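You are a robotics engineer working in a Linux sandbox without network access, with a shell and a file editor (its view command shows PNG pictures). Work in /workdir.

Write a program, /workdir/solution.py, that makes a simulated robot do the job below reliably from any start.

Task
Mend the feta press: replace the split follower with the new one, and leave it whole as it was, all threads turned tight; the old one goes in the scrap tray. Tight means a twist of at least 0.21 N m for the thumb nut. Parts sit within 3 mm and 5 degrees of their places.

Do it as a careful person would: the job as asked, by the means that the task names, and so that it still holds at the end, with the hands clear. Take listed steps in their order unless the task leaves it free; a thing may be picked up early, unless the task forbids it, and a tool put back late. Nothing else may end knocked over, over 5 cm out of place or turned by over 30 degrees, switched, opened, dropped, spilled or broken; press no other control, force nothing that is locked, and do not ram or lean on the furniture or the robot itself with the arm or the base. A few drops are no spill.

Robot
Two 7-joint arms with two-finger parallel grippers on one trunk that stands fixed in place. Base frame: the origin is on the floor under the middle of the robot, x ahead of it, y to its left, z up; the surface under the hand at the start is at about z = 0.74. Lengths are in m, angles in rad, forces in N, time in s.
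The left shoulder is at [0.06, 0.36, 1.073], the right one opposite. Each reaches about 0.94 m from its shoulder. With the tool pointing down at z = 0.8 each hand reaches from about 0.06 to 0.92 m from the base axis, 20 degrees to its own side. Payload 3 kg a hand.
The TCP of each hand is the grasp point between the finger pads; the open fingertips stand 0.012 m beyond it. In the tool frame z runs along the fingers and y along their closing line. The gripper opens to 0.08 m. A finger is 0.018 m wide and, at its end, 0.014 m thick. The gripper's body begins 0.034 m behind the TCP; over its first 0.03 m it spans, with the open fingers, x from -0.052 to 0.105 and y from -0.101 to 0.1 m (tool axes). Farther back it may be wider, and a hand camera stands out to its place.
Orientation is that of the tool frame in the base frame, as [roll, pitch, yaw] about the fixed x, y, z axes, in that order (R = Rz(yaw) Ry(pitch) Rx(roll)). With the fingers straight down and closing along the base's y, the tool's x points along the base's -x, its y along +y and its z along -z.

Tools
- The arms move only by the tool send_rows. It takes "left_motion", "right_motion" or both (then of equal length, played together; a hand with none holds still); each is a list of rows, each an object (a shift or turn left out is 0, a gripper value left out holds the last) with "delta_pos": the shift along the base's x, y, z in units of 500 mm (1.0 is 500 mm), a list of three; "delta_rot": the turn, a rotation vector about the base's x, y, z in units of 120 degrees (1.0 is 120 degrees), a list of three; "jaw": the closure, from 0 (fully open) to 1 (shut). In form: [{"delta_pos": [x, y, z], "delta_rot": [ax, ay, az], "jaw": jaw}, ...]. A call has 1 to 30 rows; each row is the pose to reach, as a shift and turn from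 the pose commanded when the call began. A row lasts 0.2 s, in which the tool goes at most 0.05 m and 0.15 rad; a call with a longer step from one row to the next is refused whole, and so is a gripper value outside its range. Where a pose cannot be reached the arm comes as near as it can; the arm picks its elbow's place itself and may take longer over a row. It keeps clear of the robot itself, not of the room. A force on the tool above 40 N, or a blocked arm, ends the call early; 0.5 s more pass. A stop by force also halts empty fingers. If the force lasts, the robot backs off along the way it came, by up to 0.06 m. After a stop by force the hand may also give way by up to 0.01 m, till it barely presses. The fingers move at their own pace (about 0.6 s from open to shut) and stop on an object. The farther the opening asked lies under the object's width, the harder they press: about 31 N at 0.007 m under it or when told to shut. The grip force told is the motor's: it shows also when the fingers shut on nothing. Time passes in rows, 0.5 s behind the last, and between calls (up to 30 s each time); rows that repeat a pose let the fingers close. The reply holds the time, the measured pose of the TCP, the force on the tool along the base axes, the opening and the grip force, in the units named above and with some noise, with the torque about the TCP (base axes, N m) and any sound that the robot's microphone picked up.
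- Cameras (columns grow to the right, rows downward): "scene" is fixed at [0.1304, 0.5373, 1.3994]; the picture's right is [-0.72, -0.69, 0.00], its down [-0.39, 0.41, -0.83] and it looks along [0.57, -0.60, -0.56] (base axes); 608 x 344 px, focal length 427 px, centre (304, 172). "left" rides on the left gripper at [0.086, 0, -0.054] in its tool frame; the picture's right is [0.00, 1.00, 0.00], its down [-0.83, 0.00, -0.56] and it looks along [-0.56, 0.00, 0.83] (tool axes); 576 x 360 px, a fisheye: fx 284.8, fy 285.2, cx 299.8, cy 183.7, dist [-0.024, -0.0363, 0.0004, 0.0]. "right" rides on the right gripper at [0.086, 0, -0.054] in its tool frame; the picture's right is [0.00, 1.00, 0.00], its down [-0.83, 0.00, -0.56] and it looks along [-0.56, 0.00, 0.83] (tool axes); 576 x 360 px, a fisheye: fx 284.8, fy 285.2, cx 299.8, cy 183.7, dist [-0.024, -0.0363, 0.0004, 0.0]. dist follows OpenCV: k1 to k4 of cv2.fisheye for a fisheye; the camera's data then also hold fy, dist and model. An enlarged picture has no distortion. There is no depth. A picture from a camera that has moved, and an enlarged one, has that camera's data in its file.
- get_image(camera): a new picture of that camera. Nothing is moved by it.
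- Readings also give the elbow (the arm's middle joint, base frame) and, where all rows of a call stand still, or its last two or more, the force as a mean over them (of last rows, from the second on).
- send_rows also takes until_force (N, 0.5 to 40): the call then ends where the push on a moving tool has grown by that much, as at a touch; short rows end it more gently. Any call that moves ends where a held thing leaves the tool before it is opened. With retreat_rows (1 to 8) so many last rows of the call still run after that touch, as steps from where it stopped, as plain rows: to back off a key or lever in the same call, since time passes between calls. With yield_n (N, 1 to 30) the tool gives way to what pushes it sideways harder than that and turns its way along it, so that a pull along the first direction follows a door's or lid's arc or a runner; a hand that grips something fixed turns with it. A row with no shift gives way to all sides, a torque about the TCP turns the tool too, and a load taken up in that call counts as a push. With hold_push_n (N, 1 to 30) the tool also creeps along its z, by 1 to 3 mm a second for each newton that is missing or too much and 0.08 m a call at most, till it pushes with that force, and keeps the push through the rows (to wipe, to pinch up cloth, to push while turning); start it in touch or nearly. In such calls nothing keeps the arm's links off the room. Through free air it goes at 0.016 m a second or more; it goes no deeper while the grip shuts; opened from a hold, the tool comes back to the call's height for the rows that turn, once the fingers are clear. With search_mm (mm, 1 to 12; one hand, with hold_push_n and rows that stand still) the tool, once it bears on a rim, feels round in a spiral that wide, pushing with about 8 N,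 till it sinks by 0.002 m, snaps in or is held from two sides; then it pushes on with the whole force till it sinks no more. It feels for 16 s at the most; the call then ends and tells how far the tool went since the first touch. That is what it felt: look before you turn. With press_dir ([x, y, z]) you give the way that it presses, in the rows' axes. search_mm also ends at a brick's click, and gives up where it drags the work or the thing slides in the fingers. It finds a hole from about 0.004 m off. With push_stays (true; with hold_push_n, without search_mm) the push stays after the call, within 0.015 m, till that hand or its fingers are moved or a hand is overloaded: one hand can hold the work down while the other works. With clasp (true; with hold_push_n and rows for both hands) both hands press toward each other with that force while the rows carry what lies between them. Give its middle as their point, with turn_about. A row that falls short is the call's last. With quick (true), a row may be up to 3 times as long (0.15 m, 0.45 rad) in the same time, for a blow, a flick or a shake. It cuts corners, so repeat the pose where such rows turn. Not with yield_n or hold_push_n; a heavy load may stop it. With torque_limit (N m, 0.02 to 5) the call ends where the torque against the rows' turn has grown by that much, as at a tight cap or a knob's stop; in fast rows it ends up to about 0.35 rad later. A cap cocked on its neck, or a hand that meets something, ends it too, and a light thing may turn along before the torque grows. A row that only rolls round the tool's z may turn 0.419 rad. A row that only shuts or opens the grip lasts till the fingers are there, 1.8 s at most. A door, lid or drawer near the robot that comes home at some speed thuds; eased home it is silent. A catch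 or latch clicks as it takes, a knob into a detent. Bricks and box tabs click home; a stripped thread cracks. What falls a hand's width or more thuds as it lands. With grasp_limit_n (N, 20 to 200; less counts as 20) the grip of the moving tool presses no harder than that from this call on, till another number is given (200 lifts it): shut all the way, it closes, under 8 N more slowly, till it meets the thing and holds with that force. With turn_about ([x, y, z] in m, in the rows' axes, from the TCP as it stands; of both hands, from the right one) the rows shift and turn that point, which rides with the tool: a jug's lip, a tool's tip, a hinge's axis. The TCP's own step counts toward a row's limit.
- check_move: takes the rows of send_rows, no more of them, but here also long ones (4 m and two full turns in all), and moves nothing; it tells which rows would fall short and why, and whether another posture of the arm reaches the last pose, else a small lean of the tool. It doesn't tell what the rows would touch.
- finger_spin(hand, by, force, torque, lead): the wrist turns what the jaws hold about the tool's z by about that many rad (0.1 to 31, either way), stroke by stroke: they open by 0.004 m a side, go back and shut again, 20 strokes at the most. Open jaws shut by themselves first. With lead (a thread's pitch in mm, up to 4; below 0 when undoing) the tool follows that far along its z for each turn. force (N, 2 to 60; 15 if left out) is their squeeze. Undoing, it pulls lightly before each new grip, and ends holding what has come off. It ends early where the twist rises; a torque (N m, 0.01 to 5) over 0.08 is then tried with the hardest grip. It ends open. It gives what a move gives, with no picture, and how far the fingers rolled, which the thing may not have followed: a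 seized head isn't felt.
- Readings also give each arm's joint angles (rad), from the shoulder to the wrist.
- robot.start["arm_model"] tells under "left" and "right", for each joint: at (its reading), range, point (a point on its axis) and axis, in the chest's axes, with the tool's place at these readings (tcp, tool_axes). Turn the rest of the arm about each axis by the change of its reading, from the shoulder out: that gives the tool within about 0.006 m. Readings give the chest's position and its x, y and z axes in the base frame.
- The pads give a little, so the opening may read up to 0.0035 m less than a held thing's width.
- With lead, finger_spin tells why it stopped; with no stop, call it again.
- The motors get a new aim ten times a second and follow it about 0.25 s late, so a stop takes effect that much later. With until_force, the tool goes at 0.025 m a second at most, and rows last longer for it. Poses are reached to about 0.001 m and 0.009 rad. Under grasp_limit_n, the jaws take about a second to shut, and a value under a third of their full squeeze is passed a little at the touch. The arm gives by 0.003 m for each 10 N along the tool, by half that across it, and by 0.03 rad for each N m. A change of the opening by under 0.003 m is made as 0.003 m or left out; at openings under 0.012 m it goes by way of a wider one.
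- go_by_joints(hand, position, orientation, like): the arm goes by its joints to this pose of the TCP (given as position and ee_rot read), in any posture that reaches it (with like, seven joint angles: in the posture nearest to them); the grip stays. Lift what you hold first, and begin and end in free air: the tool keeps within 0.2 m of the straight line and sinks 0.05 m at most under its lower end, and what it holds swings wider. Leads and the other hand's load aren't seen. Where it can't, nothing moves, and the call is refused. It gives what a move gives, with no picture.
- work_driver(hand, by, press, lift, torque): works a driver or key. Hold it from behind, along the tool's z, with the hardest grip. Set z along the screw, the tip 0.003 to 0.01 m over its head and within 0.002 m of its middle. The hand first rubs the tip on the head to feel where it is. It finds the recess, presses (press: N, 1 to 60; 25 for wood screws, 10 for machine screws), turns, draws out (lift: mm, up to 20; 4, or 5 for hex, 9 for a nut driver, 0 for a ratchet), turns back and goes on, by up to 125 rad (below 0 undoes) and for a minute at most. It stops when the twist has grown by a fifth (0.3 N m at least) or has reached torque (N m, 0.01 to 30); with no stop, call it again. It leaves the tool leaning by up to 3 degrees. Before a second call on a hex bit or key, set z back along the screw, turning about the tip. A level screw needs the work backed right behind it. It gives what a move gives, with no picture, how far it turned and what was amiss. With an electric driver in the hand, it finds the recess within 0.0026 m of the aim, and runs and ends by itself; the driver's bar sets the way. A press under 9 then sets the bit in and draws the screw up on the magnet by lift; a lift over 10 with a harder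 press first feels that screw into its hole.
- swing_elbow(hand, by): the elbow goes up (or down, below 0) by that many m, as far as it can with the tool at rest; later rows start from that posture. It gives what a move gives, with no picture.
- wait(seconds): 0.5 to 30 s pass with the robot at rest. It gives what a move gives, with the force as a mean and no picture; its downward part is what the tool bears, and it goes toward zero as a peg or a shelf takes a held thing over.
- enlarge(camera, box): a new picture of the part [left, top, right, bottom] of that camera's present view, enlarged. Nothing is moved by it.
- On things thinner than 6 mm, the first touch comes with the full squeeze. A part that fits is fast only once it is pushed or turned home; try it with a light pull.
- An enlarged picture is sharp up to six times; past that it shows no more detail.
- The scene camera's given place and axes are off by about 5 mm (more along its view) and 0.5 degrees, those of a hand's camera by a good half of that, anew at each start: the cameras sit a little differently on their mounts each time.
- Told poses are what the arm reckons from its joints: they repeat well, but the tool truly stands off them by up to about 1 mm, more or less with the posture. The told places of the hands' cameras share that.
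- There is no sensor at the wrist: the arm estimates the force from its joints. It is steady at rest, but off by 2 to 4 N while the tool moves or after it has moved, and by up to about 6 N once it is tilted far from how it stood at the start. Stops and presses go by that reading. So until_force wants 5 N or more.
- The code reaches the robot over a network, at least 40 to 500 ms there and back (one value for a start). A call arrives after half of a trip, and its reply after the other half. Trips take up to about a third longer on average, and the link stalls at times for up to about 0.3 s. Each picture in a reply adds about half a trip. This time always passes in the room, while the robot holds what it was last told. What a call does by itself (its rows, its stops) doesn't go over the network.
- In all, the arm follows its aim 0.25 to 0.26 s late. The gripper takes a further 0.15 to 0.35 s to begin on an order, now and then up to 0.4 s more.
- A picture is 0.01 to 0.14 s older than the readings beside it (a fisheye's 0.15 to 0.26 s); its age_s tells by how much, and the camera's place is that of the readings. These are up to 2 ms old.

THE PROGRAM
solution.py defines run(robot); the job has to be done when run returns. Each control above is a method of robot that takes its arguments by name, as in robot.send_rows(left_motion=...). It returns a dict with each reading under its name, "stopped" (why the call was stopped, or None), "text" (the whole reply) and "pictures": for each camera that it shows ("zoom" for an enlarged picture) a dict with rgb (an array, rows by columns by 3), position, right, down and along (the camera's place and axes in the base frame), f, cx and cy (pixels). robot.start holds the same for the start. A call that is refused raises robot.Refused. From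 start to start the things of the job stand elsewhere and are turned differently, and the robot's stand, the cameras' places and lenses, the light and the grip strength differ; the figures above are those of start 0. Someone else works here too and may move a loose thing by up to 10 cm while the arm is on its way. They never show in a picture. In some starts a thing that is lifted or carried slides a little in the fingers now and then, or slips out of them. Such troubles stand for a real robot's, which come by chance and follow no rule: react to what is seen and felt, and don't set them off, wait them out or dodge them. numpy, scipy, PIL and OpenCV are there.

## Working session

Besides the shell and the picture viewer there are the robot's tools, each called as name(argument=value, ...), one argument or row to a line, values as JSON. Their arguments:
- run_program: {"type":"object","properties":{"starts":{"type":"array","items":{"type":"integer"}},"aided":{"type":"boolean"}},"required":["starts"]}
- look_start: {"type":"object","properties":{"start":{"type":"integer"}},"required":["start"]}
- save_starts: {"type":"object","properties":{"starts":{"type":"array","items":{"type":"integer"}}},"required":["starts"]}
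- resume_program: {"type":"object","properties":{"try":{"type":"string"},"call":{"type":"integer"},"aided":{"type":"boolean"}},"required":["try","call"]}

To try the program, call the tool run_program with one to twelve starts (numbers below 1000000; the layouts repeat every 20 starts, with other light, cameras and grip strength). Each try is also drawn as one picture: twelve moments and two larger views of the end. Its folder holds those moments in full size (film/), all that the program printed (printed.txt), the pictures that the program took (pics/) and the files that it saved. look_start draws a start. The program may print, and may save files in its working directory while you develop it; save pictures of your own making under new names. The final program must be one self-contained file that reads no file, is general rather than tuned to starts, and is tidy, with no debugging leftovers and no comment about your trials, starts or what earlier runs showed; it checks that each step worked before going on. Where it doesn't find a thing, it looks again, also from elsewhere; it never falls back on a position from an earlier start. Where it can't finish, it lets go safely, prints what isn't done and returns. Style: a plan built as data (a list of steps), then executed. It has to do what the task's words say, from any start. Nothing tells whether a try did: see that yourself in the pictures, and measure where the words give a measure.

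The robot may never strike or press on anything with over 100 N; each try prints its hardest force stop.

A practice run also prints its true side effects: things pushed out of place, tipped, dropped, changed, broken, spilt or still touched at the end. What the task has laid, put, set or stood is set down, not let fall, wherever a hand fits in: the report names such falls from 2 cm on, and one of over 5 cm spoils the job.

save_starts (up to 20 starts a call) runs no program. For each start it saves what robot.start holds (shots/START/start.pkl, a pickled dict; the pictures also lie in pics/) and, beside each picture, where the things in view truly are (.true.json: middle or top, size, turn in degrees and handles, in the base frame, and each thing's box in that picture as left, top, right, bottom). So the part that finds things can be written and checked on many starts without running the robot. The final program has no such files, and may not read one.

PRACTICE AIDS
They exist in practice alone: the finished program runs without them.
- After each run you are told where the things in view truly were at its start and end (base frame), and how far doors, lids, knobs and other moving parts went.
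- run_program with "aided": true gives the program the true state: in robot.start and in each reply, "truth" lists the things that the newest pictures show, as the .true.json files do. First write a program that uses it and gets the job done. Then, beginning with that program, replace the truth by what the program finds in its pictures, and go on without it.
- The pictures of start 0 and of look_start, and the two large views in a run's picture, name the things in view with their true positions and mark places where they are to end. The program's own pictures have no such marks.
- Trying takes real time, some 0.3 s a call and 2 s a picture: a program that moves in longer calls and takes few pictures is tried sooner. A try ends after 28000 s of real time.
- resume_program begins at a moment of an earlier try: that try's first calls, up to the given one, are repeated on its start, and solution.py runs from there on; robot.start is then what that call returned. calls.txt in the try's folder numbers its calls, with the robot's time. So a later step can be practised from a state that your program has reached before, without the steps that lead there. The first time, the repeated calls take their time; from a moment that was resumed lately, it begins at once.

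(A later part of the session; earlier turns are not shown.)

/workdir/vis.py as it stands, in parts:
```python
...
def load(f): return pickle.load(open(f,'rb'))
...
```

```bash
cd /workdir/runs; awk '$1>=1070' 010_start5/log.txt | cut -c1-170 | grep -v "n2  \[" | head -150
```

```text
1070.3   #694 l n0 o43 [535.8, 55.4, 908.1] y-0.59 e [0.0, -0.1, 0.1] F [-0.1, 1.2, -1.2] Tz -0.01 w42.8 j7 0.10 
1071.7   #695 l n3 o43 [535.6, 55.1, 908.0] y-1.47 e [-0.2, -0.4, 0.0] F [0.2, 0.9, 1.6] Tz 0.07 w42.8 j7 -0.74 
1071.7  GAUGE 175_l_left_nut OK 0.74 [536.6, 56.1, 894.1] d [0.9, 1.2, -0.2] yaw 2.6 tilt 0.4  TRUE d[1.6, 0.0, 0.1] tilt 0
1074.9   #698 l n0 o0 [535.7, 55.9, 907.7] y-1.47 e [-0.9, -0.1, -0.4] F [-2.4, 0.3, 0.5] Tz 0.13 w31.3 j7 -0.74 
1075.8   #699 l n1  [535.8, 55.8, 907.8] y-1.51 e [-0.8, -0.2, -0.3] F [-3.6, 2.9, 1.8] Tz 0.45 w31.3 j7 -0.76 
1076.7   #700 l n1  [535.9, 55.6, 907.8] y-1.54 e [-0.7, -0.4, -0.3] F [-2.6, 0.3, -0.3] Tz 0.34 w31.3 j7 -0.80 
1077.5   #701 l n1  [535.9, 55.8, 907.8] y-1.58 e [-0.7, -0.2, -0.3] F [-3.1, 1.0, 0.6] Tz 0.3 w31.3 j7 -0.83 
1078.4   #702 l n1  [536.0, 55.8, 907.8] y-1.61 e [-0.6, -0.2, -0.3] F [-4.7, 1.7, 1.7] Tz 0.25 w31.3 j7 -0.87 
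1079.3   #703 l n1  [536.0, 56.2, 907.8] y-1.65 e [-0.6, 0.2, -0.3] F [-3.4, -0.8, 0.3] Tz 0.14 w31.3 j7 -0.90 
1080.2   #704 l n1  [536.0, 55.7, 907.8] y-1.68 e [-0.6, -0.3, -0.3] F [-1.7, -0.1, 0.1] Tz 0.0 w31.3 j7 -0.93 
1084.9   #708 l n0 o43 [536.5, 55.7, 907.8] y-1.68 e [-0.1, -0.3, -0.3] F [1.2, 1.1, 1.1] Tz -0.02 w43.2 j7 -0.94 
1088.3  WRING -0.02
1089.8   #712 l n3 o43 [536.2, 55.4, 908.2] y-0.53 e [-0.4, -0.6, 0.1] F [-0.3, 0.6, 0.0] Tz 0.0 w43.2 j7 0.16 
1089.8  GAUGE 176_l_left_nut OK 0.74 [536.4, 56.2, 894.1] d [-0.2, 0.1, 0.0] yaw 2.6 tilt 0.6  TRUE d[0.4, -0.8, 0.1] tilt 0
1093.2   #715 l n17 o0 [536.5, 56.2, 908.0] y-0.55 e [0.0, 0.0, 0.0] F [0.8, 0.7, -0.8] Tz 0.2 w30.2 j7 0.13 STOP stopped in row 3 (left hand): the torque grew by the amo
1094.5   #716 l n0 o43 [536.4, 56.1, 908.0] y-0.55 e [-0.1, -0.1, 0.0] F [-0.1, 1.3, -0.8] Tz 0.0 w43.6 j7 0.12 
1096.0   #717 l n3 o43 [536.5, 55.8, 908.0] y-1.45 e [0.0, -0.4, 0.0] F [-0.2, 0.9, 0.9] Tz 0.29 w43.6 j7 -0.74 
1096.0  GAUGE 177_l_left_nut OK 0.74 [536.7, 56.8, 894.3] d [0.4, 0.6, 0.2] yaw 2.6 tilt 0.3  TRUE d[0.7, -0.3, 0.3] tilt 0
1099.2   #720 l n0 o0 [536.4, 57.0, 908.2] y-1.45 e [-0.3, 0.3, -0.1] F [-3.8, 1.5, 1.0] Tz 0.38 w31.0 j7 -0.73 
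1100.0   #721 l n1  [536.5, 57.4, 908.2] y-1.49 e [-0.2, 0.7, -0.1] F [-0.6, 0.4, 0.3] Tz 0.56 w31.0 j7 -0.76 
1101.0   #722 l n1  [536.7, 57.4, 908.2] y-1.52 e [-0.0, 0.7, -0.1] F [-1.5, 2.8, 0.8] Tz 0.46 w31.0 j7 -0.78 
1102.0   #723 l n1  [536.8, 57.2, 908.4] y-1.56 e [0.1, 0.5, 0.1] F [2.1, 2.7, 1.3] Tz 0.41 w31.3 j7 -0.83 
1102.9   #724 l n1  [536.8, 57.0, 908.4] y-1.59 e [0.1, 0.3, 0.1] F [3.5, 3.2, 1.4] Tz 0.34 w31.3 j7 -0.86 
1103.7   #725 l n1  [536.7, 56.8, 908.3] y-1.63 e [-0.0, 0.1, 0.0] F [-0.8, 3.1, 0.3] Tz 0.2 w31.3 j7 -0.89 
1104.6   #726 l n1  [536.6, 56.8, 908.3] y-1.66 e [-0.1, 0.1, 0.0] F [-0.1, 0.8, 0.3] Tz 0.21 w31.3 j7 -0.93 
1109.3   #730 l n0 o43 [536.7, 56.2, 908.7] y-1.66 e [-0.0, -0.5, 0.4] F [0.3, 0.7, 0.0] Tz -0.12 w43.6 j7 -0.93 
1112.8  WRING 0.21
1114.2   #734 l n3 o43 [536.6, 56.6, 908.6] y-0.52 e [-0.1, -0.1, 0.3] F [-0.1, 1.3, -0.5] Tz 0.01 w43.6 j7 0.16 
1114.2  GAUGE 178_l_left_nut OK 0.73 [537.2, 58.8, 894.0] d [0.4, 2.0, -0.3] yaw 2.6 tilt 0.6  TRUE d[0.3, -1.2, 0.0] tilt 0
1117.6   #737 l n17 o0 [537.5, 59.1, 908.4] y-0.53 e [0.0, 0.0, 0.0] F [0.7, 2.1, 0.8] Tz 0.06 w29.5 j7 0.14 STOP stopped in row 3 (left hand): the torque grew by the amo
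1118.9   #738 l n0 o43 [537.5, 59.1, 908.4] y-0.53 e [0.0, 0.0, 0.0] F [0.9, 1.4, 1.6] Tz -0.1 w43.6 j7 0.13 
1120.3   #739 l n3 o43 [537.4, 58.8, 908.6] y-1.45 e [-0.1, -0.3, 0.2] F [1.0, 1.4, 0.2] Tz 0.18 w43.6 j7 -0.74 
1120.3  GAUGE 179_l_left_nut OK 0.75 [537.6, 60.0, 894.2] d [0.4, 1.3, 0.2] yaw 2.6 tilt 0.5  TRUE d[0.6, -0.0, 0.2] tilt 0
1124.7   #743 l n0 o0 [537.0, 60.7, 907.7] y-1.45 e [-0.6, 0.8, -0.5] F [-0.2, 2.0, 2.0] Tz 0.15 w30.2 j7 -0.73 
1125.5   #744 l n1  [537.2, 60.9, 907.9] y-1.49 e [-0.4, 1.0, -0.3] F [-3.5, 4.4, 2.0] Tz 0.47 w30.2 j7 -0.76 
1126.4   #745 l n1  [537.5, 60.9, 907.9] y-1.52 e [-0.1, 1.0, -0.3] F [-0.5, 2.8, 0.4] Tz 0.39 w30.2 j7 -0.79 
1127.2   #746 l n1  [537.5, 60.8, 907.9] y-1.56 e [-0.1, 0.9, -0.3] F [3.1, 3.6, 0.9] Tz 0.67 w30.2 j7 -0.82 
1132.0   #750 l n0 o43 [537.3, 60.0, 908.0] y-1.56 e [-0.3, 0.1, -0.2] F [0.4, 0.7, 1.0] Tz 0.11 w43.6 j7 -0.84 
1135.5  WRING 0.26
1137.0   #754 l n3 o43 [536.8, 59.8, 907.8] y-0.50 e [-0.8, -0.1, -0.4] F [-0.5, 0.8, 0.6] Tz 0.08 w43.6 j7 0.17 
1137.0  GAUGE 180_l_left_nut OK 0.76 [538.0, 60.2, 894.3] d [0.4, 0.2, 0.1] yaw 2.6 tilt 0.5  TRUE d[0.1, -0.8, 0.3] tilt 0
1144.1   #758 l n17 o0 [537.6, 59.6, 908.5] y-1.60 e [0.0, 0.0, 0.0] F [-0.1, 1.2, 0.1] Tz 0.01 w31.0 j7 -0.89 STOP stopped in row 12 (left hand): the torque grew by the 
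1145.0   #759 l n0 o43 [537.5, 59.3, 908.6] y-1.60 e [-0.1, -0.3, 0.1] F [-0.5, 1.3, 0.9] Tz -0.08 w42.8 j7 -0.89 
1146.0   #760 l n1 o43 [537.8, 59.8, 908.6] y-1.49 e [0.2, 0.2, 0.1] F [-0.2, 0.6, 0.4] Tz 0.03 w42.8 j7 -0.79 
1146.0  GAUGE 181_l_left_nut OK 0.74 [538.6, 61.2, 894.2] d [0.6, 1.0, -0.2] yaw 2.6 tilt 0.5  TRUE d[0.6, 0.1, 0.2] tilt 0
1151.5   #765 l n0 o0 [538.0, 61.0, 908.4] y-1.49 e [-0.6, -0.1, 0.2] F [-1.8, -0.4, 1.2] Tz 0.27 w29.5 j7 -0.78 
1152.4   #766 l n1  [538.0, 61.2, 908.4] y-1.53 e [-0.6, 0.1, 0.2] F [0.0, 1.2, 1.4] Tz 0.56 w29.5 j7 -0.80 
1153.3   #767 l n1  [538.3, 61.3, 908.4] y-1.56 e [-0.3, 0.2, 0.2] F [2.1, 0.0, 0.7] Tz 0.61 w29.5 j7 -0.84 
1154.2   #768 l n1  [538.4, 61.5, 908.5] y-1.60 e [-0.2, 0.4, 0.3] F [1.5, 1.6, -0.3] Tz 0.52 w29.5 j7 -0.87 
1155.0   #769 l n1  [538.4, 61.5, 908.4] y-1.63 e [-0.2, 0.4, 0.2] F [0.8, 1.7, 0.5] Tz 0.54 w29.9 j7 -0.90 
1156.1   #770 l n1  [538.7, 61.5, 908.4] y-1.67 e [0.1, 0.4, 0.2] F [-1.5, 1.5, 0.9] Tz 0.44 w29.9 j7 -0.94 
1156.9   #771 l n1  [538.8, 61.6, 908.4] y-1.70 e [0.2, 0.5, 0.2] F [2.8, 1.9, 0.0] Tz 0.43 w29.9 j7 -0.96 
1161.6   #775 l n0 o43 [538.0, 61.0, 908.5] y-1.70 e [-0.6, -0.1, 0.3] F [0.7, 2.1, 0.1] Tz -0.11 w42.8 j7 -0.98 
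1165.1  WRING 0.39
1165.9   #779 l n0 o43 [538.1, 61.0, 908.5] y-1.70 e [-0.5, -0.1, 0.3] F [0.7, 2.1, 0.1] Tz -0.12 w42.8 j7 -0.98 
1167.2   #780 l n3  [538.9, 60.8, 948.4] y-1.70 e [0.3, -0.3, 0.2] F [0.0, 1.5, 0.2] Tz -0.03 w42.8 j7 -1.02 
1167.2 STEP tighten right nut
1171.7   #782 l n14  [419.8, 460.0, 1050.0] y0.00 e [-0.2, 0.0, 0.0] F [-0.4, 1.6, -0.2] Tz -0.01 w42.8 j7 -0.35 
1175.7   #783 r n11 o51 [542.9, -105.9, 955.2] y0.00 e [-0.1, -0.6, 0.2] F [0.7, -0.9, 0.9] Tz -0.26 w51.1 j7 0.33 
1177.6  GAUGE 182_r_right_nut FAIL 0.15 [548.1, -117.0, 895.7] d [5.0, -11.7, 0.1] yaw 1.8 tilt 0.2  TRUE d[10.1, -29.0, -0.3] tilt 0
1180.8   #787 r n5  [468.3, -20.9, 1015.9] y0.00 e [-0.2, -0.2, 0.9] F [-0.1, 0.0, -0.5] Tz -0.18 w51.1 j7 0.68 
1180.8  GAUGE 184_r_press OK 0.74 [539.3, -13.1, 749.0] d [0.6, -0.1, 0.0] yaw 1.0 tilt 0.0  TRUE d[1.3, -0.1, 0.0] tilt 0
1180.8  SEEK 183_r_seek_press True [539.3, -13.1, 749.0] cpu 6.8
1180.8  GAUGE 185_r_right_nut OK 0.86 [537.9, -86.8, 897.1] d [-2.8, 1.2, 1.5] yaw 1.0 tilt 0.4  TRUE d[-0.1, 1.2, 1.1] tilt 0
1190.1   #791 r n4 o51 [538.1, -87.5, 954.8] y0.00 e [0.2, -0.7, -0.2] F [-1.8, 0.1, 0.7] Tz -0.12 w51.1 j7 0.36 
1191.2  GAUGE 186_r_right_nut OK 0.82 [538.6, -87.6, 896.6] d [0.8, -0.8, -0.5] yaw 1.0 tilt 0.5  TRUE d[0.7, 0.4, 0.6] tilt 0
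1194.4   #794 r n10  [539.2, -88.1, 911.1] y0.00 e [0.5, -0.4, 0.5] F [-1.1, -0.5, 2.7] Tz 0.08 w51.1 j7 0.27 
1194.4  GAUGE 187_r_right_nut OK 0.80 [538.5, -87.5, 896.1] d [-0.1, 0.1, -0.5] yaw 1.0 tilt 0.4  TRUE d[0.6, 0.6, 0.1] tilt 0
1198.3   #797 r n6 o43 [538.6, -88.0, 910.2] y2.07 e [-0.0, -0.6, 0.1] F [-0.7, 1.4, 1.9] Tz -0.05 w43.2 j7 -1.77 
1198.3  GAUGE 188_r_right_nut OK 0.77 [539.4, -88.6, 896.5] d [0.9, -1.2, 0.4] yaw 1.0 tilt 0.7  TRUE d[1.4, -0.5, 0.5] tilt 0
1202.2   #800 r n17 o0 [538.5, -89.2, 911.2] y1.81 e [0.0, 0.0, 0.0] F [-4.1, -1.8, 2.3] Tz -0.18 w29.2 j7 -1.53 STOP stopped in row 5 (right hand): the torque grew by th
1203.4   #801 r n0 o43 [538.5, -89.0, 911.4] y1.81 e [0.0, 0.2, 0.2] F [-1.7, 0.0, 0.8] Tz -0.11 w43.6 j7 -1.53 
1204.7   #802 r n2 o43 [538.2, -89.1, 911.3] y1.06 e [-0.3, 0.1, 0.1] F [-2.8, -0.8, 1.6] Tz -0.23 w43.6 j7 -0.83 
1204.7  GAUGE 189_r_right_nut OK 0.79 [539.1, -89.2, 896.2] d [-0.3, -0.6, -0.3] yaw 1.0 tilt 0.7  TRUE d[1.1, -0.2, 0.2] tilt 0
1209.7   #807 r n3 o43 [539.3, -89.2, 910.5] y2.02 e [0.2, -0.1, 0.3] F [0.0, 0.4, 2.1] Tz -0.08 w43.6 j7 -1.72 
1209.7  GAUGE 190_r_right_nut OK 0.79 [539.6, -89.4, 896.2] d [0.6, -0.1, 0.1] yaw 1.0 tilt 0.6  TRUE d[1.6, -0.3, 0.2] tilt 0
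1213.8   #810 r n17 o0 [538.6, -89.0, 910.1] y1.62 e [0.0, 0.0, 0.0] F [-2.2, -1.1, 2.2] Tz 0.06 w29.5 j7 -1.34 STOP stopped in row 6 (right hand): the torque grew by the
1215.0   #811 r n0 o43 [538.6, -89.1, 910.2] y1.62 e [0.0, -0.1, 0.1] F [-2.1, -1.3, 2.3] Tz -0.07 w43.6 j7 -1.34 
1216.3   #812 r n2 o43 [538.6, -89.2, 910.6] y1.07 e [0.0, -0.2, 0.5] F [-1.0, 0.4, 2.0] Tz -0.1 w43.6 j7 -0.84 
1216.3  GAUGE 191_r_right_nut OK 0.81 [539.0, -89.3, 895.8] d [-0.7, 0.1, -0.4] yaw 1.0 tilt 0.5  TRUE d[1.0, -0.3, -0.2] tilt 0
1219.3   #815 r n0 o0 [538.4, -90.0, 909.3] y1.07 e [-0.6, -0.8, -0.5] F [-1.1, -3.5, 0.4] Tz -0.22 w31.0 j7 -0.85 
1220.2   #816 r n1  [538.7, -89.6, 909.2] y1.03 e [-0.3, -0.4, -0.6] F [-4.0, -2.5, 2.4] Tz -0.29 w30.6 j7 -0.82 
1221.0   #817 r n1  [538.7, -89.6, 909.2] y1.00 e [-0.3, -0.4, -0.6] F [-2.3, -0.6, 1.0] Tz -0.2 w30.2 j7 -0.78 
1221.9   #818 r n1  [538.8, -89.7, 909.2] y0.96 e [-0.2, -0.5, -0.6] F [-0.7, 0.6, 4.5] Tz -0.29 w29.9 j7 -0.75 
1222.8   #819 r n1  [538.8, -89.7, 909.3] y0.93 e [-0.2, -0.5, -0.5] F [-0.8, -2.4, 5.7] Tz -0.4 w29.5 j7 -0.72 
1223.6   #820 r n1  [538.9, -89.8, 909.3] y0.89 e [-0.1, -0.6, -0.5] F [0.0, -1.3, 1.5] Tz -0.11 w29.2 j7 -0.69 
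1224.5   #821 r n1  [538.8, -90.0, 909.3] y0.86 e [-0.2, -0.8, -0.5] F [-1.7, -2.2, 3.9] Tz 0.15 w29.2 j7 -0.67 
1229.2   #825 r n0 o43 [538.8, -90.0, 909.2] y0.86 e [-0.2, -0.8, -0.6] F [-1.7, 0.8, 1.9] Tz -0.13 w43.2 j7 -0.66 
1232.7  WRING 0.02
1234.1   #829 r n3 o43 [539.2, -89.7, 909.5] y1.98 e [0.2, -0.5, -0.3] F [-1.7, 0.1, 2.5] Tz -0.11 w43.2 j7 -1.70 
1234.1  GAUGE 192_r_right_nut OK 0.78 [540.0, -90.9, 895.7] d [1.0, -1.5, -0.1] yaw 1.0 tilt 0.7  TRUE d[1.9, -0.8, -0.3] tilt 0
1240.3   #834 r n17 o0 [538.6, -90.8, 909.2] y1.57 e [0.0, 0.0, 0.0] F [-3.1, -1.6, 2.1] Tz -0.17 w29.5 j7 -1.31 STOP stopped in row 6 (right hand): the torque grew by th
1241.6   #835 r n0 o43 [538.6, -90.8, 909.2] y1.57 e [0.0, 0.0, 0.0] F [-1.7, -1.1, 2.1] Tz -0.01 w43.6 j7 -1.32 
1242.8   #836 r n2 o43 [539.0, -91.7, 909.5] y1.04 e [0.4, -0.9, 0.3] F [-0.5, -1.3, 2.5] Tz -0.12 w43.6 j7 -0.84 
1242.8  GAUGE 193_r_right_nut OK 0.80 [538.8, -90.8, 896.1] d [-1.1, 0.0, 0.4] yaw 1.0 tilt 0.7  TRUE d[0.8, -0.7, 0.1] tilt 0
1245.7   #839 r n3 o43 [538.9, -90.2, 910.6] y1.98 e [0.0, 0.5, 0.5] F [-1.2, -1.5, 1.0] Tz -0.23 w43.6 j7 -1.71 
1245.7  GAUGE 194_r_right_nut OK 0.77 [540.0, -91.3, 896.1] d [1.2, -0.4, 0.0] yaw 1.1 tilt 0.7  TRUE d[2.0, -1.2, 0.1] tilt 0
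1251.3   #843 r n17 o0 [538.5, -91.3, 909.4] y1.52 e [0.0, 0.0, 0.0] F [-4.0, -0.9, 6.4] Tz -0.19 w29.5 j7 -1.28 STOP stopped in row 7 (right hand): the torque grew by th
1252.6   #844 r n0 o43 [538.5, -91.3, 909.5] y1.52 e [0.0, 0.0, 0.1] F [-1.7, -0.5, 3.4] Tz -0.15 w43.6 j7 -1.28 
1253.8   #845 r n2 o43 [538.4, -90.6, 909.9] y1.02 e [-0.1, 0.7, 0.5] F [-1.3, 0.3, 1.0] Tz -0.1 w43.6 j7 -0.82 
1253.8  GAUGE 195_r_right_nut OK 0.83 [539.4, -91.8, 896.0] d [-0.6, -0.6, -0.1] yaw 1.1 tilt 0.6  TRUE d[0.5, -0.7, 0.0] tilt 0
1256.7   #848 r n3 o43 [539.9, -91.2, 910.2] y1.98 e [0.4, 0.5, 0.2] F [-1.6, -0.3, 2.7] Tz -0.12 w43.6 j7 -1.70 
1256.7  GAUGE 196_r_right_nut OK 0.79 [540.2, -92.1, 896.0] d [0.8, -0.3, -0.0] yaw 1.1 tilt 0.7  TRUE d[1.2, -1.0, -0.0] tilt 0
1261.4   #851 r n17 o0 [538.7, -92.7, 909.9] y1.47 e [0.0, 0.0, 0.0] F [-3.4, -0.2, 2.9] Tz -0.26 w29.5 j7 -1.23 STOP stopped in row 7 (right hand): the torque grew by th
1262.6   #852 r n0 o43 [538.8, -92.9, 909.9] y1.47 e [0.1, -0.2, 0.0] F [-1.5, 0.2, 2.2] Tz -0.1 w43.6 j7 -1.23 
1263.9   #853 r n2 o43 [538.5, -92.2, 910.1] y1.02 e [-0.2, 0.5, 0.2] F [-2.1, 0.5, 2.9] Tz -0.08 w43.6 j7 -0.82 
1263.9  GAUGE 197_r_right_nut OK 0.81 [539.3, -91.8, 896.2] d [-0.9, 0.3, 0.2] yaw 1.1 tilt 0.6  TRUE d[0.4, -0.7, 0.2] tilt 0
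1266.8   #856 r n3 o43 [540.0, -91.5, 910.4] y1.98 e [0.6, 0.1, 0.2] F [-0.6, -1.1, 1.1] Tz -0.04 w43.6 j7 -1.70 
1266.8  GAUGE 198_r_right_nut OK 0.78 [540.2, -92.0, 895.7] d [0.9, -0.3, -0.5] yaw 1.1 tilt 0.7  TRUE d[1.2, -0.9, -0.3] tilt 0
1271.6   #859 r n17 o0 [539.0, -91.2, 908.9] y1.27 e [0.0, 0.0, 0.0] F [-2.3, 0.9, 3.1] Tz 0.12 w29.5 j7 -1.05 STOP stopped in row 9 (right hand): the torque grew by the 
1272.8   #860 r n0 o43 [539.0, -91.2, 909.0] y1.27 e [0.0, 0.0, 0.1] F [-1.9, 0.0, 2.9] Tz 0.01 w43.6 j7 -1.04 
1273.9   #861 r n1 o43 [539.1, -91.8, 909.2] y1.01 e [0.1, -0.6, 0.3] F [-1.4, -0.4, 2.3] Tz -0.15 w43.6 j7 -0.81 
1273.9  GAUGE 199_r_right_nut OK 0.82 [539.2, -91.3, 895.9] d [-1.0, 0.7, 0.2] yaw 1.1 tilt 0.6  TRUE d[0.3, -0.3, -0.1] tilt 0
1276.6   #864 r n0 o0 [538.5, -91.3, 910.2] y1.01 e [-0.8, -0.1, 0.3] F [-4.8, 0.7, 2.3] Tz -0.18 w31.0 j7 -0.82 
1277.4   #865 r n1  [538.5, -91.4, 910.3] y0.97 e [-0.8, -0.2, 0.4] F [-2.0, -2.0, 2.8] Tz 0.14 w31.0 j7 -0.79 
1278.3   #866 r n1  [538.5, -91.6, 910.1] y0.94 e [-0.8, -0.4, 0.2] F [-4.7, -1.2, 3.9] Tz 0.12 w31.3 j7 -0.75 
1279.2   #867 r n1  [538.6, -91.4, 910.1] y0.90 e [-0.7, -0.2, 0.2] F [-5.7, -2.0, 2.9] Tz 0.28 w31.3 j7 -0.71 
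1284.1   #871 r n0 o43 [538.8, -91.4, 910.2] y0.90 e [-0.5, -0.2, 0.3] F [-2.4, -0.4, 2.3] Tz -0.05 w43.2 j7 -0.71 
1287.5  WRING 0.17
1289.0   #875 r n3 o43 [539.0, -91.5, 909.7] y1.98 e [-0.3, -0.3, -0.2] F [-1.0, -0.1, 3.1] Tz -0.14 w43.2 j7 -1.70 
1289.0  GAUGE 200_r_right_nut OK 0.78 [540.1, -93.0, 896.1] d [0.9, -1.6, 0.1] yaw 1.1 tilt 0.7  TRUE d[2.1, -0.9, 0.1] tilt 0
1292.2   #878 r n17 o0 [539.4, -93.4, 909.6] y1.94 e [0.0, 0.0, 0.0] F [-1.6, 1.5, 2.2] Tz -0.14 w29.5 j7 -1.67 STOP stopped in row 3 (right hand): the torque grew by the
1293.5   #879 r n0 o43 [539.4, -93.4, 909.7] y1.94 e [0.0, 0.0, 0.1] F [-1.6, 0.4, 2.8] Tz -0.13 w43.6 j7 -1.67 
1295.0   #880 r n3 o43 [539.6, -93.2, 909.9] y1.06 e [0.2, 0.2, 0.3] F [-1.0, 0.1, 1.6] Tz -0.15 w43.6 j7 -0.85 
1295.0  GAUGE 201_r_right_nut OK 0.82 [538.8, -92.0, 896.0] d [-1.3, 1.0, -0.0] yaw 1.1 tilt 0.7  TRUE d[-0.2, 0.1, 0.0] tilt 0
1297.8   #883 r n3 o43 [538.8, -91.7, 909.5] y1.99 e [-0.1, 0.1, -0.5] F [-1.9, -0.8, 1.6] Tz -0.05 w43.6 j7 -1.72 
1297.8  GAUGE 202_r_right_nut OK 0.79 [540.3, -92.8, 896.2] d [1.5, -0.8, 0.1] yaw 1.1 tilt 0.7  TRUE d[1.3, -0.7, 0.1] tilt 0
1301.4   #886 r n17 o0 [539.7, -93.2, 910.3] y1.88 e [0.0, 0.0, 0.0] F [-2.5, 0.5, 1.5] Tz 0.11 w29.5 j7 -1.62 STOP stopped in row 4 (right hand): the torque grew by the 
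1302.7   #887 r n0 o43 [539.7, -93.1, 910.3] y1.88 e [0.0, 0.1, 0.0] F [-1.2, -0.8, 2.3] Tz -0.1 w42.5 j7 -1.62 
1304.1   #888 r n3 o43 [539.8, -93.6, 909.9] y1.04 e [0.1, -0.4, -0.4] F [-0.8, 0.2, 0.6] Tz -0.22 w42.5 j7 -0.85 
1304.1  GAUGE 203_r_right_nut OK 0.81 [539.7, -92.3, 895.8] d [-0.6, 0.5, -0.3] yaw 1.1 tilt 0.6  TRUE d[0.7, -0.2, -0.2] tilt 0
1308.2   #892 r n0 o0 [539.1, -92.4, 909.7] y1.04 e [-0.6, -0.2, -0.1] F [-0.2, -0.9, 1.0] Tz -0.02 w29.9 j7 -0.85 
1309.0   #893 r n1  [539.0, -92.5, 909.6] y1.01 e [-0.7, -0.3, -0.2] F [-3.3, -3.0, 4.5] Tz 0.27 w29.9 j7 -0.83 
1309.9   #894 r n1  [538.9, -92.5, 909.6] y0.97 e [-0.8, -0.3, -0.2] F [-3.0, -5.0, 2.9] Tz 0.34 w29.9 j7 -0.80 
1310.8   #895 r n1  [538.8, -92.5, 909.7] y0.94 e [-0.9, -0.3, -0.1] F [-2.7, -3.3, 3.4] Tz 0.4 w29.9 j7 -0.77 
1315.5   #899 r n0 o43 [539.7, -91.8, 909.7] y0.94 e [-0.0, 0.4, -0.1] F [-2.3, -0.1, 1.9] Tz -0.08 w42.8 j7 -0.76 
1319.0  WRING 0.40
1319.8   #903 r n0 o43 [539.7, -91.9, 909.7] y0.94 e [-0.0, 0.3, -0.1] F [-2.4, -0.1, 1.9] Tz -0.09 w42.8 j7 -0.76 
1321.1   #904 r n3  [539.3, -92.4, 949.9] y0.94 e [-0.4, -0.2, 0.1] F [-1.6, -0.1, 2.0] Tz -0.11 w42.8 j7 -0.68 
1321.1 STEP withdraw
1325.0   #906 r n11  [419.8, -459.8, 1050.0] y0.00 e [-0.2, 0.2, 0.0] F [-3.5, -0.6, 1.8] Tz -0.05 w42.8 j7 0.27 
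```

View /workdir/runs/010_start5/film.png

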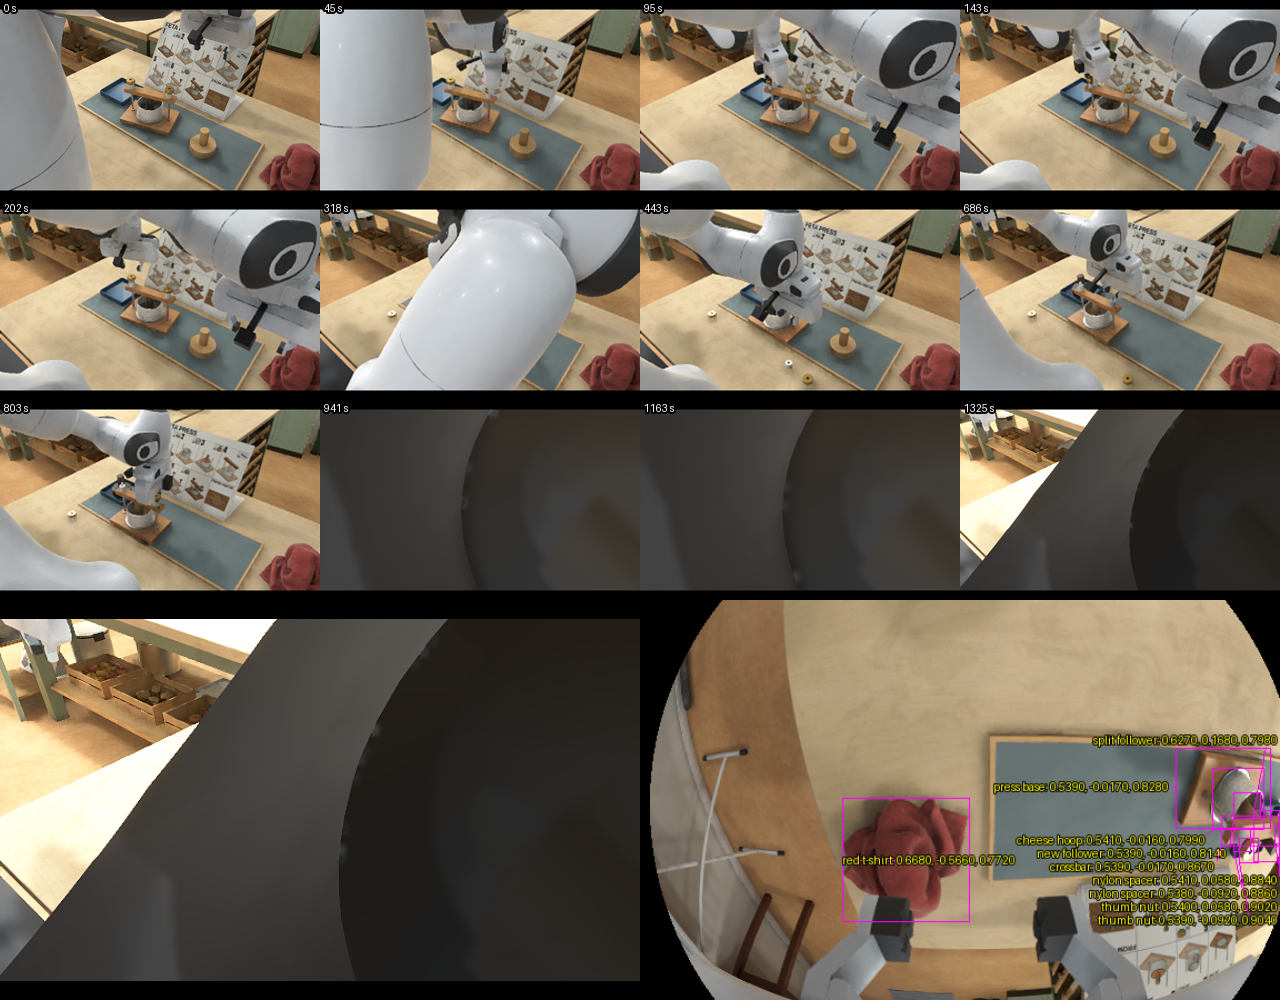

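```bash
cd /workdir/runs; ls 010_start5/*.pkl | tail -3; python3 -c "
import pickle,glob
f=sorted(glob.glob('010_start5/*.pkl'))[-1]
d=pickle.load(open(f,'rb'))
for t in d['truth']: print(t)
"; tail -30 010_start5/printed.txt; cat ../aided2.py | head -120
```

```text
010_start5/091_l_split_follower.pkl
010_start5/182_r_right_nut.pkl
010_start5/183_r_seek_press.pkl
{'name': 'press base', 'centre': [0.538, -0.013, 0.828], 'size': [0.2, 0.13, 0.158], 'yaw': -90.0, 'tilt': 0, 'foot_top_z': [0.749, 0.907]}
{'name': 'cheese hoop', 'centre': [0.539, -0.011, 0.799], 'size': [0.096, 0.096, 0.06], 'yaw': -91.0, 'tilt': 0, 'foot_top_z': [0.769, 0.829]}
{'name': 'new follower', 'centre': [0.538, -0.012, 0.814], 'size': [0.087, 0.087, 0.09], 'yaw': 15.0, 'tilt': 0, 'foot_top_z': [0.769, 0.859]}
{'name': 'crossbar', 'centre': [0.538, -0.012, 0.867], 'size': [0.196, 0.032, 0.016], 'yaw': -90.0, 'tilt': 1, 'foot_top_z': [0.858, 0.876]}
{'name': 'nylon spacer', 'centre': [0.538, 0.063, 0.884], 'size': [0.022, 0.022, 0.02], 'yaw': -83.0, 'tilt': 1, 'foot_top_z': [0.874, 0.894]}
{'name': 'nylon spacer', 'centre': [0.539, -0.087, 0.886], 'size': [0.022, 0.022, 0.02], 'yaw': -86.0, 'tilt': 1, 'foot_top_z': [0.876, 0.896]}
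{'name': 'thumb nut', 'centre': [0.539, 0.062, 0.902], 'size': [0.032, 0.032, 0.016], 'yaw': 156.0, 'tilt': 0, 'foot_top_z': [0.894, 0.91]}
{'name': 'thumb nut', 'centre': [0.538, -0.088, 0.904], 'size': [0.032, 0.032, 0.016], 'yaw': -5.0, 'tilt': 0, 'foot_top_z': [0.896, 0.912]}
{'name': 'split follower', 'centre': [0.627, 0.168, 0.798], 'size': [0.087, 0.087, 0.09], 'yaw': -44.0, 'tilt': 0, 'foot_top_z': [0.753, 0.843]}
{'name': 'feta scrap', 'top': [0.629, 0.169, 0.753], 'size': [0.132, 0.132], 'yaw': -89.0}
{'name': 'press board', 'centre': [0.596, -0.087, 0.744], 'size': [0.7, 0.26, 0.009], 'yaw': -89.0, 'tilt': 0, 'foot_top_z': [0.74, 0.749]}
{'name': 'scrap tray', 'centre': [0.629, 0.169, 0.761], 'size': [0.14, 0.14, 0.025], 'yaw': -89.0, 'tilt': 0, 'foot_top_z': [0.749, 0.774]}
{'name': 'press leaflet', 'centre': [0.85, -0.056, 0.873], 'size': [0.42, 0.193, 0.265], 'yaw': -91.0, 'tilt': 0, 'foot_top_z': [0.74, 1.005]}
Trouble: the left nut has been moved
wring -0.02
wring 0.02
wring 0.19
wring 0.13
wring -0.02
wring 0.21
wring 0.26
wring 0.39
wring 0.02
wring 0.17
wring 0.40
The press has its new follower and is tight again; the split one is in the scrap tray.
import numpy as np, cv2, pickle
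from scipy.spatial.transform import Rotation as Rot
UP=np.array([0,0,1.0])
def down(yaw=0.0, lean=0.0):
    return Rot.from_euler('z', yaw) * Rot.from_euler('y', lean) * Rot.from_euler('xyz', [np.pi, 0, np.pi])
def project(pic,P):
    P=np.asarray(P,float)-pic['position']
    x,y,z=P@pic['right'],P@pic['down'],P@pic['along']
    if pic.get('model')=='fisheye':
        r=np.hypot(x,y); th=np.arctan2(r,z); k=pic['dist']
        td=th*(1+k[0]*th**2+k[1]*th**4+k[2]*th**6+k[3]*th**8)
        sc=td/np.maximum(r,1e-9)
        return np.stack([pic['cx']+pic['f']*x*sc,pic['cy']+pic['fy']*y*sc],-1)
    return np.stack([pic['cx']+pic['f']*x/z,pic['cy']+pic.get('fy',pic['f'])*y/z],-1)
class Arm:
    n=0
    def __init__(s,robot,h):
        s.r=robot; s.h=h; s.o=robot.start; s.sync(); s.lens=robot.start['pictures'][h]
    def sync(s): s.p=s.pos.copy(); s.R=s.rot
    @property
    def pos(s): return np.array(s.o[s.h+'_position'])
    @property
    def rot(s): return Rot.from_euler('xyz',s.o[s.h+'_ee_rot'])
    def say(s,tag):
        o=s.o;h=s.h
        keep=[l for l in o['text'].split('\n') if not any(l.startswith(k) for k in ('left','right','chest','time','truth'))]
        print(tag,h,'t',o['time'],'p',o[h+'_position'],'r',o[h+'_ee_rot'],'F',o[h+'_force'],'w',o[h+'_grip_width'],o[h+'_grip_force'],'|',' / '.join(keep)[:200])
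    def go(s,p=None,R=None,jaw=None,step=0.04,hold=0,**kw):
        p=s.p if p is None else np.array(p,float); R=s.R if R is None else R
        d=p-s.p; w=(R*s.R.inv()).as_rotvec()
        n=int(min(30-hold,max(1,np.ceil(np.linalg.norm(d)/step),np.ceil(np.linalg.norm(w)/0.14))))
        rows=[]
        for i in list(range(1,n+1))+[n]*hold:
            row={'delta_pos':list(d*i/n/0.5),'delta_rot':list(w*i/n/np.radians(120))}
            if jaw is not None: row['jaw']=jaw
            rows.append(row)
        s.o=s.r.send_rows(**{s.h+'_motion':rows},**kw)
        if s.o['stopped']: s.sync(); s.say('STOP')
        else: s.p,s.R=p,R
        if np.linalg.norm(s.pos-s.p)>0.003: s.say('SHORT %s'%s.p); s.sync()
        return s.o['stopped']
    def over(s,p,R,z=0.97,jaw=None):
        if s.p[2]<z-0.001: s.go([s.p[0],s.p[1],z])
        s.go([p[0],p[1],max(z,p[2])],R,jaw)
        if p[2]<z: s.go(p)
    def snap(s,tag,P=None,rad=0.03,cam=None):
        if P is None:
            o=s.r.get_image(camera=cam or s.h); pic=o['pictures'][cam or s.h]
        else:
            if cam: L=s.r.start['pictures'][cam]
            else:
                M=s.rot.as_matrix(); L=dict(s.lens,position=s.pos+M@[0.086,0,-0.054],right=M@[0,1,0],down=M@[-0.827,0,-0.562],along=M@[-0.562,0,0.827])
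            u=project(L,P); k=L['f']*rad/np.linalg.norm(P-L['position']); H,W=L['rgb'].shape[:2]
            box=[int(max(0,u[0]-k)),int(max(0,u[1]-k)),int(min(W,u[0]+k)),int(min(H,u[1]+k))]
            try: o=s.r.enlarge(camera=cam or s.h,box=box)
            except s.r.Refused as e: print('refused',tag,e); return
            pic=o['pictures']['zoom']
        Arm.n+=1
        name=f'{Arm.n:03d}_{s.h[0]}_{tag}'
        pickle.dump(dict(pic=pic,pos=s.pos,rot=s.rot.as_matrix(),width=s.o[s.h+'_grip_width'],truth=o.get('truth'),keys=list(o.keys())),open(name+'.pkl','wb'))
        cv2.imwrite(name+'.jpg',pic['rgb'][:,:,::-1])
        return o.get('truth')
    def spin(s,**kw):
        s.o=s.r.finger_spin(hand=s.h,**kw); s.sync(); s.say('spin'); return s.o['stopped']
def jaw(w): return 1-w/0.08
def near(T,name,p):
    c=[t for t in T if t['name']==name]
    if not c: print('not seen',name); return np.array(p)
    t=min(c,key=lambda t:np.linalg.norm(np.array(t['centre'])-p))
    print('   true',name,t['centre'],t['yaw'],t['tilt'],'d',np.round((np.array(t['centre'])-p)*1000,1))
    return np.array(t['centre'])

def run(robot):
    L,R=Arm(robot,'left'),Arm(robot,'right')
    side={L:1,R:-1}
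    Z=lambda p,z:np.array([p[0],p[1],z])
    T=robot.start['truth']
    nuts=sorted([np.array(t['centre']) for t in T if t['name']=='thumb nut'],key=lambda c:c[1])
    key=int(round([t for t in T if t['name']=='press base'][0]['centre'][1]*1000))
    a,n,off,lim={161:(L,1,0,200),-124:(R,0,0,200),34:(R,0,0,20),29:(L,1,0.0015,200),136:(R,0,0.001,20),48:(R,0,0.0,20)}[key]
    n=nuts[n]+[off,0,0]; o=L if a is R else R
    o.over([0.45,0.42*side[o],1.05],down(),z=1.0)
    def j(): return a.o[a.h+'_joint angles']
    def tr(tag):
        g=robot.get_image(camera='scene')['truth']
        nn=[t for t in g if t['name']=='thumb nut' and np.linalg.norm(np.array(t['centre'])[:2]-n[:2])<0.06]
        bb=[t for t in g if t['name']=='press base']
        h=a.h;O=a.o
        print(tag,'t',O['time'],'p',O[h+'_position'],'F',O[h+'_force'],'Tz',O[h+'_wrist_torque'][2],'w',O[h+'_grip_width'],'j1,7',j()[0],j()[6],'nut',[(t['centre'],t['yaw'],t['tilt']) for t in nn],'base',[(t['centre'],t['yaw']) for t in bb],O['stopped'] and O['stopped'][:90])
    def roll(by,dz=0,first=None,last=None,rate=0.4,**kw):
        k=int(np.ceil(abs(by)/rate)); rows=[]
        if first is not None: rows.append({'jaw':first})
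        rows+=[{'delta_pos':[0,0,dz*i/k/0.5],'delta_rot':[0,0,by*i/k/np.radians(120)]} for i in range(1,k+1)]
        if last is not None: rows+=[dict(rows[-1]),dict(rows[-1],jaw=last)]
        try: a.o=robot.send_rows(**{a.h+'_motion':rows},**kw)
        except robot.Refused as e:
            print('refused',e)
            if dz==0: raise
            return roll(by,0,first,last,rate,**kw)
        if a.o['stopped']: a.sync()
        else: a.p=a.p+UP*dz; a.R=Rot.from_rotvec([0,0,by])*a.R
        return a.o['stopped']
    sg=side[a]
    def yaw_to(q): return (q-j()[6])*sg
    mid=-0.785; S=4.0
    a.over(Z(n,0.96),down(),jaw=jaw(0.046))
    roll(yaw_to(mid)-S/2); tr('wound')
    a.go(Z(n,0.909),step=0.01)
    lead=0.00125*S/2/np.pi
    for i in range(11):
        roll(S,lead,first=1,grasp_limit_n=200 if i==0 else lim); tr(f'undo{i}')
        if i==10: break
        z0=a.p[2]
        roll(-S,0,first=jaw(0.042))
        if a.p[2]<0.909+(i+1)*lead-0.0003: a.go(Z(a.p,0.909+min((i+1)*lead,0.0078)))
    for k in range(3):
        a.go(a.p+UP*0.004,step=0.002); tr('pull')
    a.go(a.p+UP*0.02); tr('up'); a.snap('held',a.pos-UP*0.006,0.03)
    roll(yaw_to(mid)+S/2); tr('wound')
    a.go(Z(a.p,0.926)); a.go(Z(a.p,0.91),step=0.001,until_force=6); tr('touch')
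```

```bash
cd /workdir; sed -n 120,200p aided2.py; cut -c1-230 runs/009_start12/printed.txt | sed -n 1,70p
```

```text
    a.go(Z(a.p,0.926)); a.go(Z(a.p,0.91),step=0.001,until_force=6); tr('touch')
    z0=a.p[2]
    for i in range(14):
        st=roll(-S,-lead,first=1,torque_limit=0.25,grasp_limit_n=20); tr(f'do{i}')
        if st: break
        roll(S,0,first=jaw(0.042))
        if a.p[2]>z0-(i+1)*lead+0.0003: a.go(Z(a.p,max(0.909,z0-(i+1)*lead)))
    a.go(jaw=jaw(0.042)); roll(yaw_to(mid)); tr('free')
    for i in range(2):
        roll(-0.6,0,first=1,rate=0.03,torque_limit=0.35,grasp_limit_n=200); tr('tight')
        a.go(jaw=jaw(0.042)); tr('open')
wound t 8.2 p [0.5952, 0.2363, 0.9599] F [0.3, 1.5, 2.4] Tz -0.21 w 0.0461 j1,7 -0.103 -2.759 nut [([0.595, 0.236, 0.903], -83.0, 0)] base [([0.604, 0.161, 0.828], -83.0)] None
undo0 t 13.9 p [0.5943, 0.2351, 0.91] F [0.9, -2.3, 0.3] Tz -0.21 w 0.0313 j1,7 0.365 1.168 nut [([0.595, 0.236, 0.904], 145.0, 0)] base [([0.604, 0.161, 0.828], -83.0)] None
undo1 t 21.1 p [0.5942, 0.2353, 0.9106] F [-0.2, -0.7, 1.8] Tz -0.3 w 0.0313 j1,7 0.333 1.178 nut [([0.595, 0.236, 0.904], 14.0, 0)] base [([0.604, 0.161, 0.828], -83.0)] None
undo2 t 28.0 p [0.5941, 0.2349, 0.9116] F [-0.3, 0.1, 2.0] Tz -0.23 w 0.031 j1,7 0.351 1.171 nut [([0.595, 0.236, 0.905], -116.0, 0)] base [([0.604, 0.161, 0.828], -83.0)] None
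undo3 t 35.3 p [0.5945, 0.2354, 0.9121] F [1.3, -1.6, 0.0] Tz -0.19 w 0.0306 j1,7 0.363 1.171 nut [([0.595, 0.236, 0.906], 114.0, 0)] base [([0.604, 0.161, 0.828], -83.0)] None
undo4 t 42.4 p [0.5943, 0.2352, 0.9131] F [-0.2, -0.1, 1.9] Tz -0.32 w 0.0292 j1,7 0.33 1.176 nut [([0.595, 0.236, 0.907], -12.0, 0)] base [([0.604, 0.162, 0.828], -83.0)] None
undo5 t 49.5 p [0.5943, 0.2356, 0.914] F [0.0, -2.1, 3.1] Tz -0.43 w 0.0292 j1,7 0.346 1.169 nut [([0.595, 0.236, 0.908], -146.0, 0)] base [([0.604, 0.162, 0.828], -83.0)] None
undo6 t 56.6 p [0.5945, 0.2357, 0.9145] F [-0.4, 0.0, 0.3] Tz -0.13 w 0.0292 j1,7 0.382 1.157 nut [([0.595, 0.236, 0.908], 79.0, 0)] base [([0.604, 0.162, 0.828], -83.0)] None
undo7 t 63.7 p [0.5945, 0.2354, 0.9156] F [-0.3, 0.7, 1.9] Tz -0.03 w 0.0292 j1,7 0.346 1.175 nut [([0.595, 0.236, 0.909], -57.0, 0)] base [([0.604, 0.162, 0.828], -83.0)] None
undo8 t 70.9 p [0.5946, 0.236, 0.9162] F [2.5, 2.8, 0.5] Tz -0.26 w 0.0292 j1,7 0.318 1.178 nut [([0.595, 0.236, 0.91], 168.0, 0)] base [([0.604, 0.162, 0.828], -83.0)] None
undo9 t 77.8 p [0.5945, 0.2359, 0.9169] F [1.5, 2.4, 2.0] Tz -0.15 w 0.0292 j1,7 0.344 1.175 nut [([0.595, 0.237, 0.91], 33.0, 0)] base [([0.604, 0.162, 0.828], -83.0)] None
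undo10 t 85.0 p [0.5948, 0.2356, 0.9178] F [0.7, 1.5, 2.1] Tz -0.33 w 0.0292 j1,7 0.318 1.18 nut [([0.595, 0.236, 0.911], -103.0, 0)] base [([0.604, 0.162, 0.828], -83.0)] None
pull t 86.7 p [0.595, 0.2356, 0.9213] F [0.6, 1.8, 0.9] Tz -0.29 w 0.0292 j1,7 0.316 1.178 nut [([0.595, 0.236, 0.914], -103.0, 0)] base [([0.604, 0.162, 0.828], -83.0)] None
pull t 88.5 p [0.5948, 0.2354, 0.9258] F [1.6, 1.9, 0.0] Tz -0.39 w 0.0292 j1,7 0.318 1.178 nut [([0.595, 0.236, 0.919], -103.0, 0)] base [([0.604, 0.162, 0.828], -83.0)] None
pull t 90.3 p [0.5947, 0.2355, 0.9299] F [2.5, 0.6, -0.5] Tz -0.35 w 0.0292 j1,7 0.318 1.18 nut [([0.595, 0.236, 0.923], -103.0, 0)] base [([0.604, 0.162, 0.828], -83.0)] None
up t 91.6 p [0.5948, 0.2357, 0.9497] F [3.0, 2.1, 0.4] Tz -0.5 w 0.0292 j1,7 0.318 1.183 nut [([0.595, 0.236, 0.943], -103.0, 0)] base [([0.604, 0.162, 0.828], -83.0)] None
wound t 93.4 p [0.5948, 0.2357, 0.9496] F [4.1, 2.2, 0.1] Tz -0.34 w 0.0292 j1,7 0.319 1.215 nut [([0.595, 0.236, 0.943], -101.0, 0)] base [([0.604, 0.162, 0.828], -83.0)] None
STOP left t 98.2 p [0.5945, 0.2359, 0.9172] r [3.14, 0.002, -2.141] F [3.2, 2.5, 3.0] w 0.0292 36.9 | stopped in row 13 (left hand): the force on the tool changed by as much as was asked; the commanded pose now lies on the row's l
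touch t 98.2 p [0.5945, 0.2359, 0.9172] F [3.2, 2.5, 3.0] Tz -0.17 w 0.0292 j1,7 0.316 1.208 nut [([0.595, 0.237, 0.91], -101.0, 0)] base [([0.604, 0.162, 0.828], -83.0)] stopped in row 13 (left hand): the force on the tool change
do0 t 101.6 p [0.5953, 0.2364, 0.9163] F [3.1, 6.8, 0.7] Tz -0.18 w 0.0295 j1,7 -0.141 -2.67 nut [([0.595, 0.237, 0.91], 31.0, 0)] base [([0.604, 0.162, 0.828], -83.0)] None
do1 t 108.9 p [0.5952, 0.2363, 0.9152] F [5.9, 4.8, 1.1] Tz -0.26 w 0.0295 j1,7 -0.161 -2.669 nut [([0.595, 0.237, 0.909], 166.0, 0)] base [([0.604, 0.162, 0.828], -83.0)] None
do2 t 116.7 p [0.5954, 0.2365, 0.9141] F [1.5, 4.4, 1.6] Tz -0.35 w 0.0295 j1,7 -0.176 -2.67 nut [([0.595, 0.237, 0.908], -59.0, 0)] base [([0.604, 0.162, 0.828], -83.0)] None
do3 t 124.5 p [0.5947, 0.2362, 0.914] F [1.9, 2.4, 1.7] Tz -0.18 w 0.0295 j1,7 -0.185 -2.665 nut [([0.595, 0.237, 0.907], 75.0, 0)] base [([0.604, 0.162, 0.828], -83.0)] None
do4 t 133.7 p [0.5949, 0.2363, 0.9128] F [0.3, 3.8, 1.5] Tz -0.24 w 0.0295 j1,7 -0.131 -2.674 nut [([0.595, 0.237, 0.906], -149.0, 0)] base [([0.604, 0.162, 0.828], -83.0)] None
do5 t 141.4 p [0.5953, 0.2363, 0.9122] F [0.8, 2.2, 1.3] Tz -0.26 w 0.0295 j1,7 -0.157 -2.674 nut [([0.595, 0.237, 0.906], -14.0, 0)] base [([0.604, 0.162, 0.828], -83.0)] None
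do6 t 149.2 p [0.5954, 0.2362, 0.9113] F [1.7, 4.5, 0.1] Tz -0.3 w 0.0295 j1,7 -0.175 -2.665 nut [([0.595, 0.237, 0.905], 120.0, 0)] base [([0.604, 0.162, 0.828], -83.0)] None
do7 t 157.4 p [0.595, 0.2364, 0.9105] F [2.8, 2.4, 0.6] Tz -0.43 w 0.0295 j1,7 -0.185 -2.655 nut [([0.595, 0.237, 0.904], -104.0, 0)] base [([0.604, 0.162, 0.828], -83.0)] None
do8 t 164.6 p [0.5947, 0.2365, 0.9105] F [2.9, 1.4, 1.4] Tz -0.33 w 0.0295 j1,7 0.065 -0.628 nut [([0.595, 0.237, 0.904], 151.0, 0)] base [([0.604, 0.162, 0.828], -83.0)] stopped in row 7 (left hand): the torque grew by the amount
free t 167.3 p [0.5947, 0.2364, 0.9106] F [1.8, 2.2, -0.1] Tz -0.4 w 0.0425 j1,7 0.045 -0.78 nut [([0.595, 0.237, 0.904], 151.0, 0)] base [([0.604, 0.162, 0.828], -83.0)] None
tight t 175.1 p [0.5949, 0.2366, 0.9105] F [1.5, 3.5, 1.6] Tz -0.31 w 0.0306 j1,7 -0.026 -1.36 nut [([0.595, 0.237, 0.904], 116.0, 0)] base [([0.604, 0.162, 0.828], -83.0)] None
open t 176.9 p [0.5949, 0.2366, 0.9105] F [1.4, 3.2, 1.5] Tz -0.31 w 0.0425 j1,7 -0.026 -1.36 nut [([0.595, 0.237, 0.904], 116.0, 0)] base [([0.604, 0.162, 0.828], -83.0)] None
tight t 183.9 p [0.5951, 0.2365, 0.9104] F [1.9, 0.7, 1.1] Tz -0.29 w 0.0302 j1,7 -0.099 -1.936 nut [([0.595, 0.237, 0.903], 82.0, 0)] base [([0.604, 0.162, 0.828], -83.0)] None
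open t 185.6 p [0.5951, 0.2366, 0.9104] F [2.0, 1.4, 1.0] Tz -0.31 w 0.0425 j1,7 -0.099 -1.936 nut [([0.595, 0.237, 0.903], 82.0, 0)] base [([0.604, 0.162, 0.828], -83.0)] None
```

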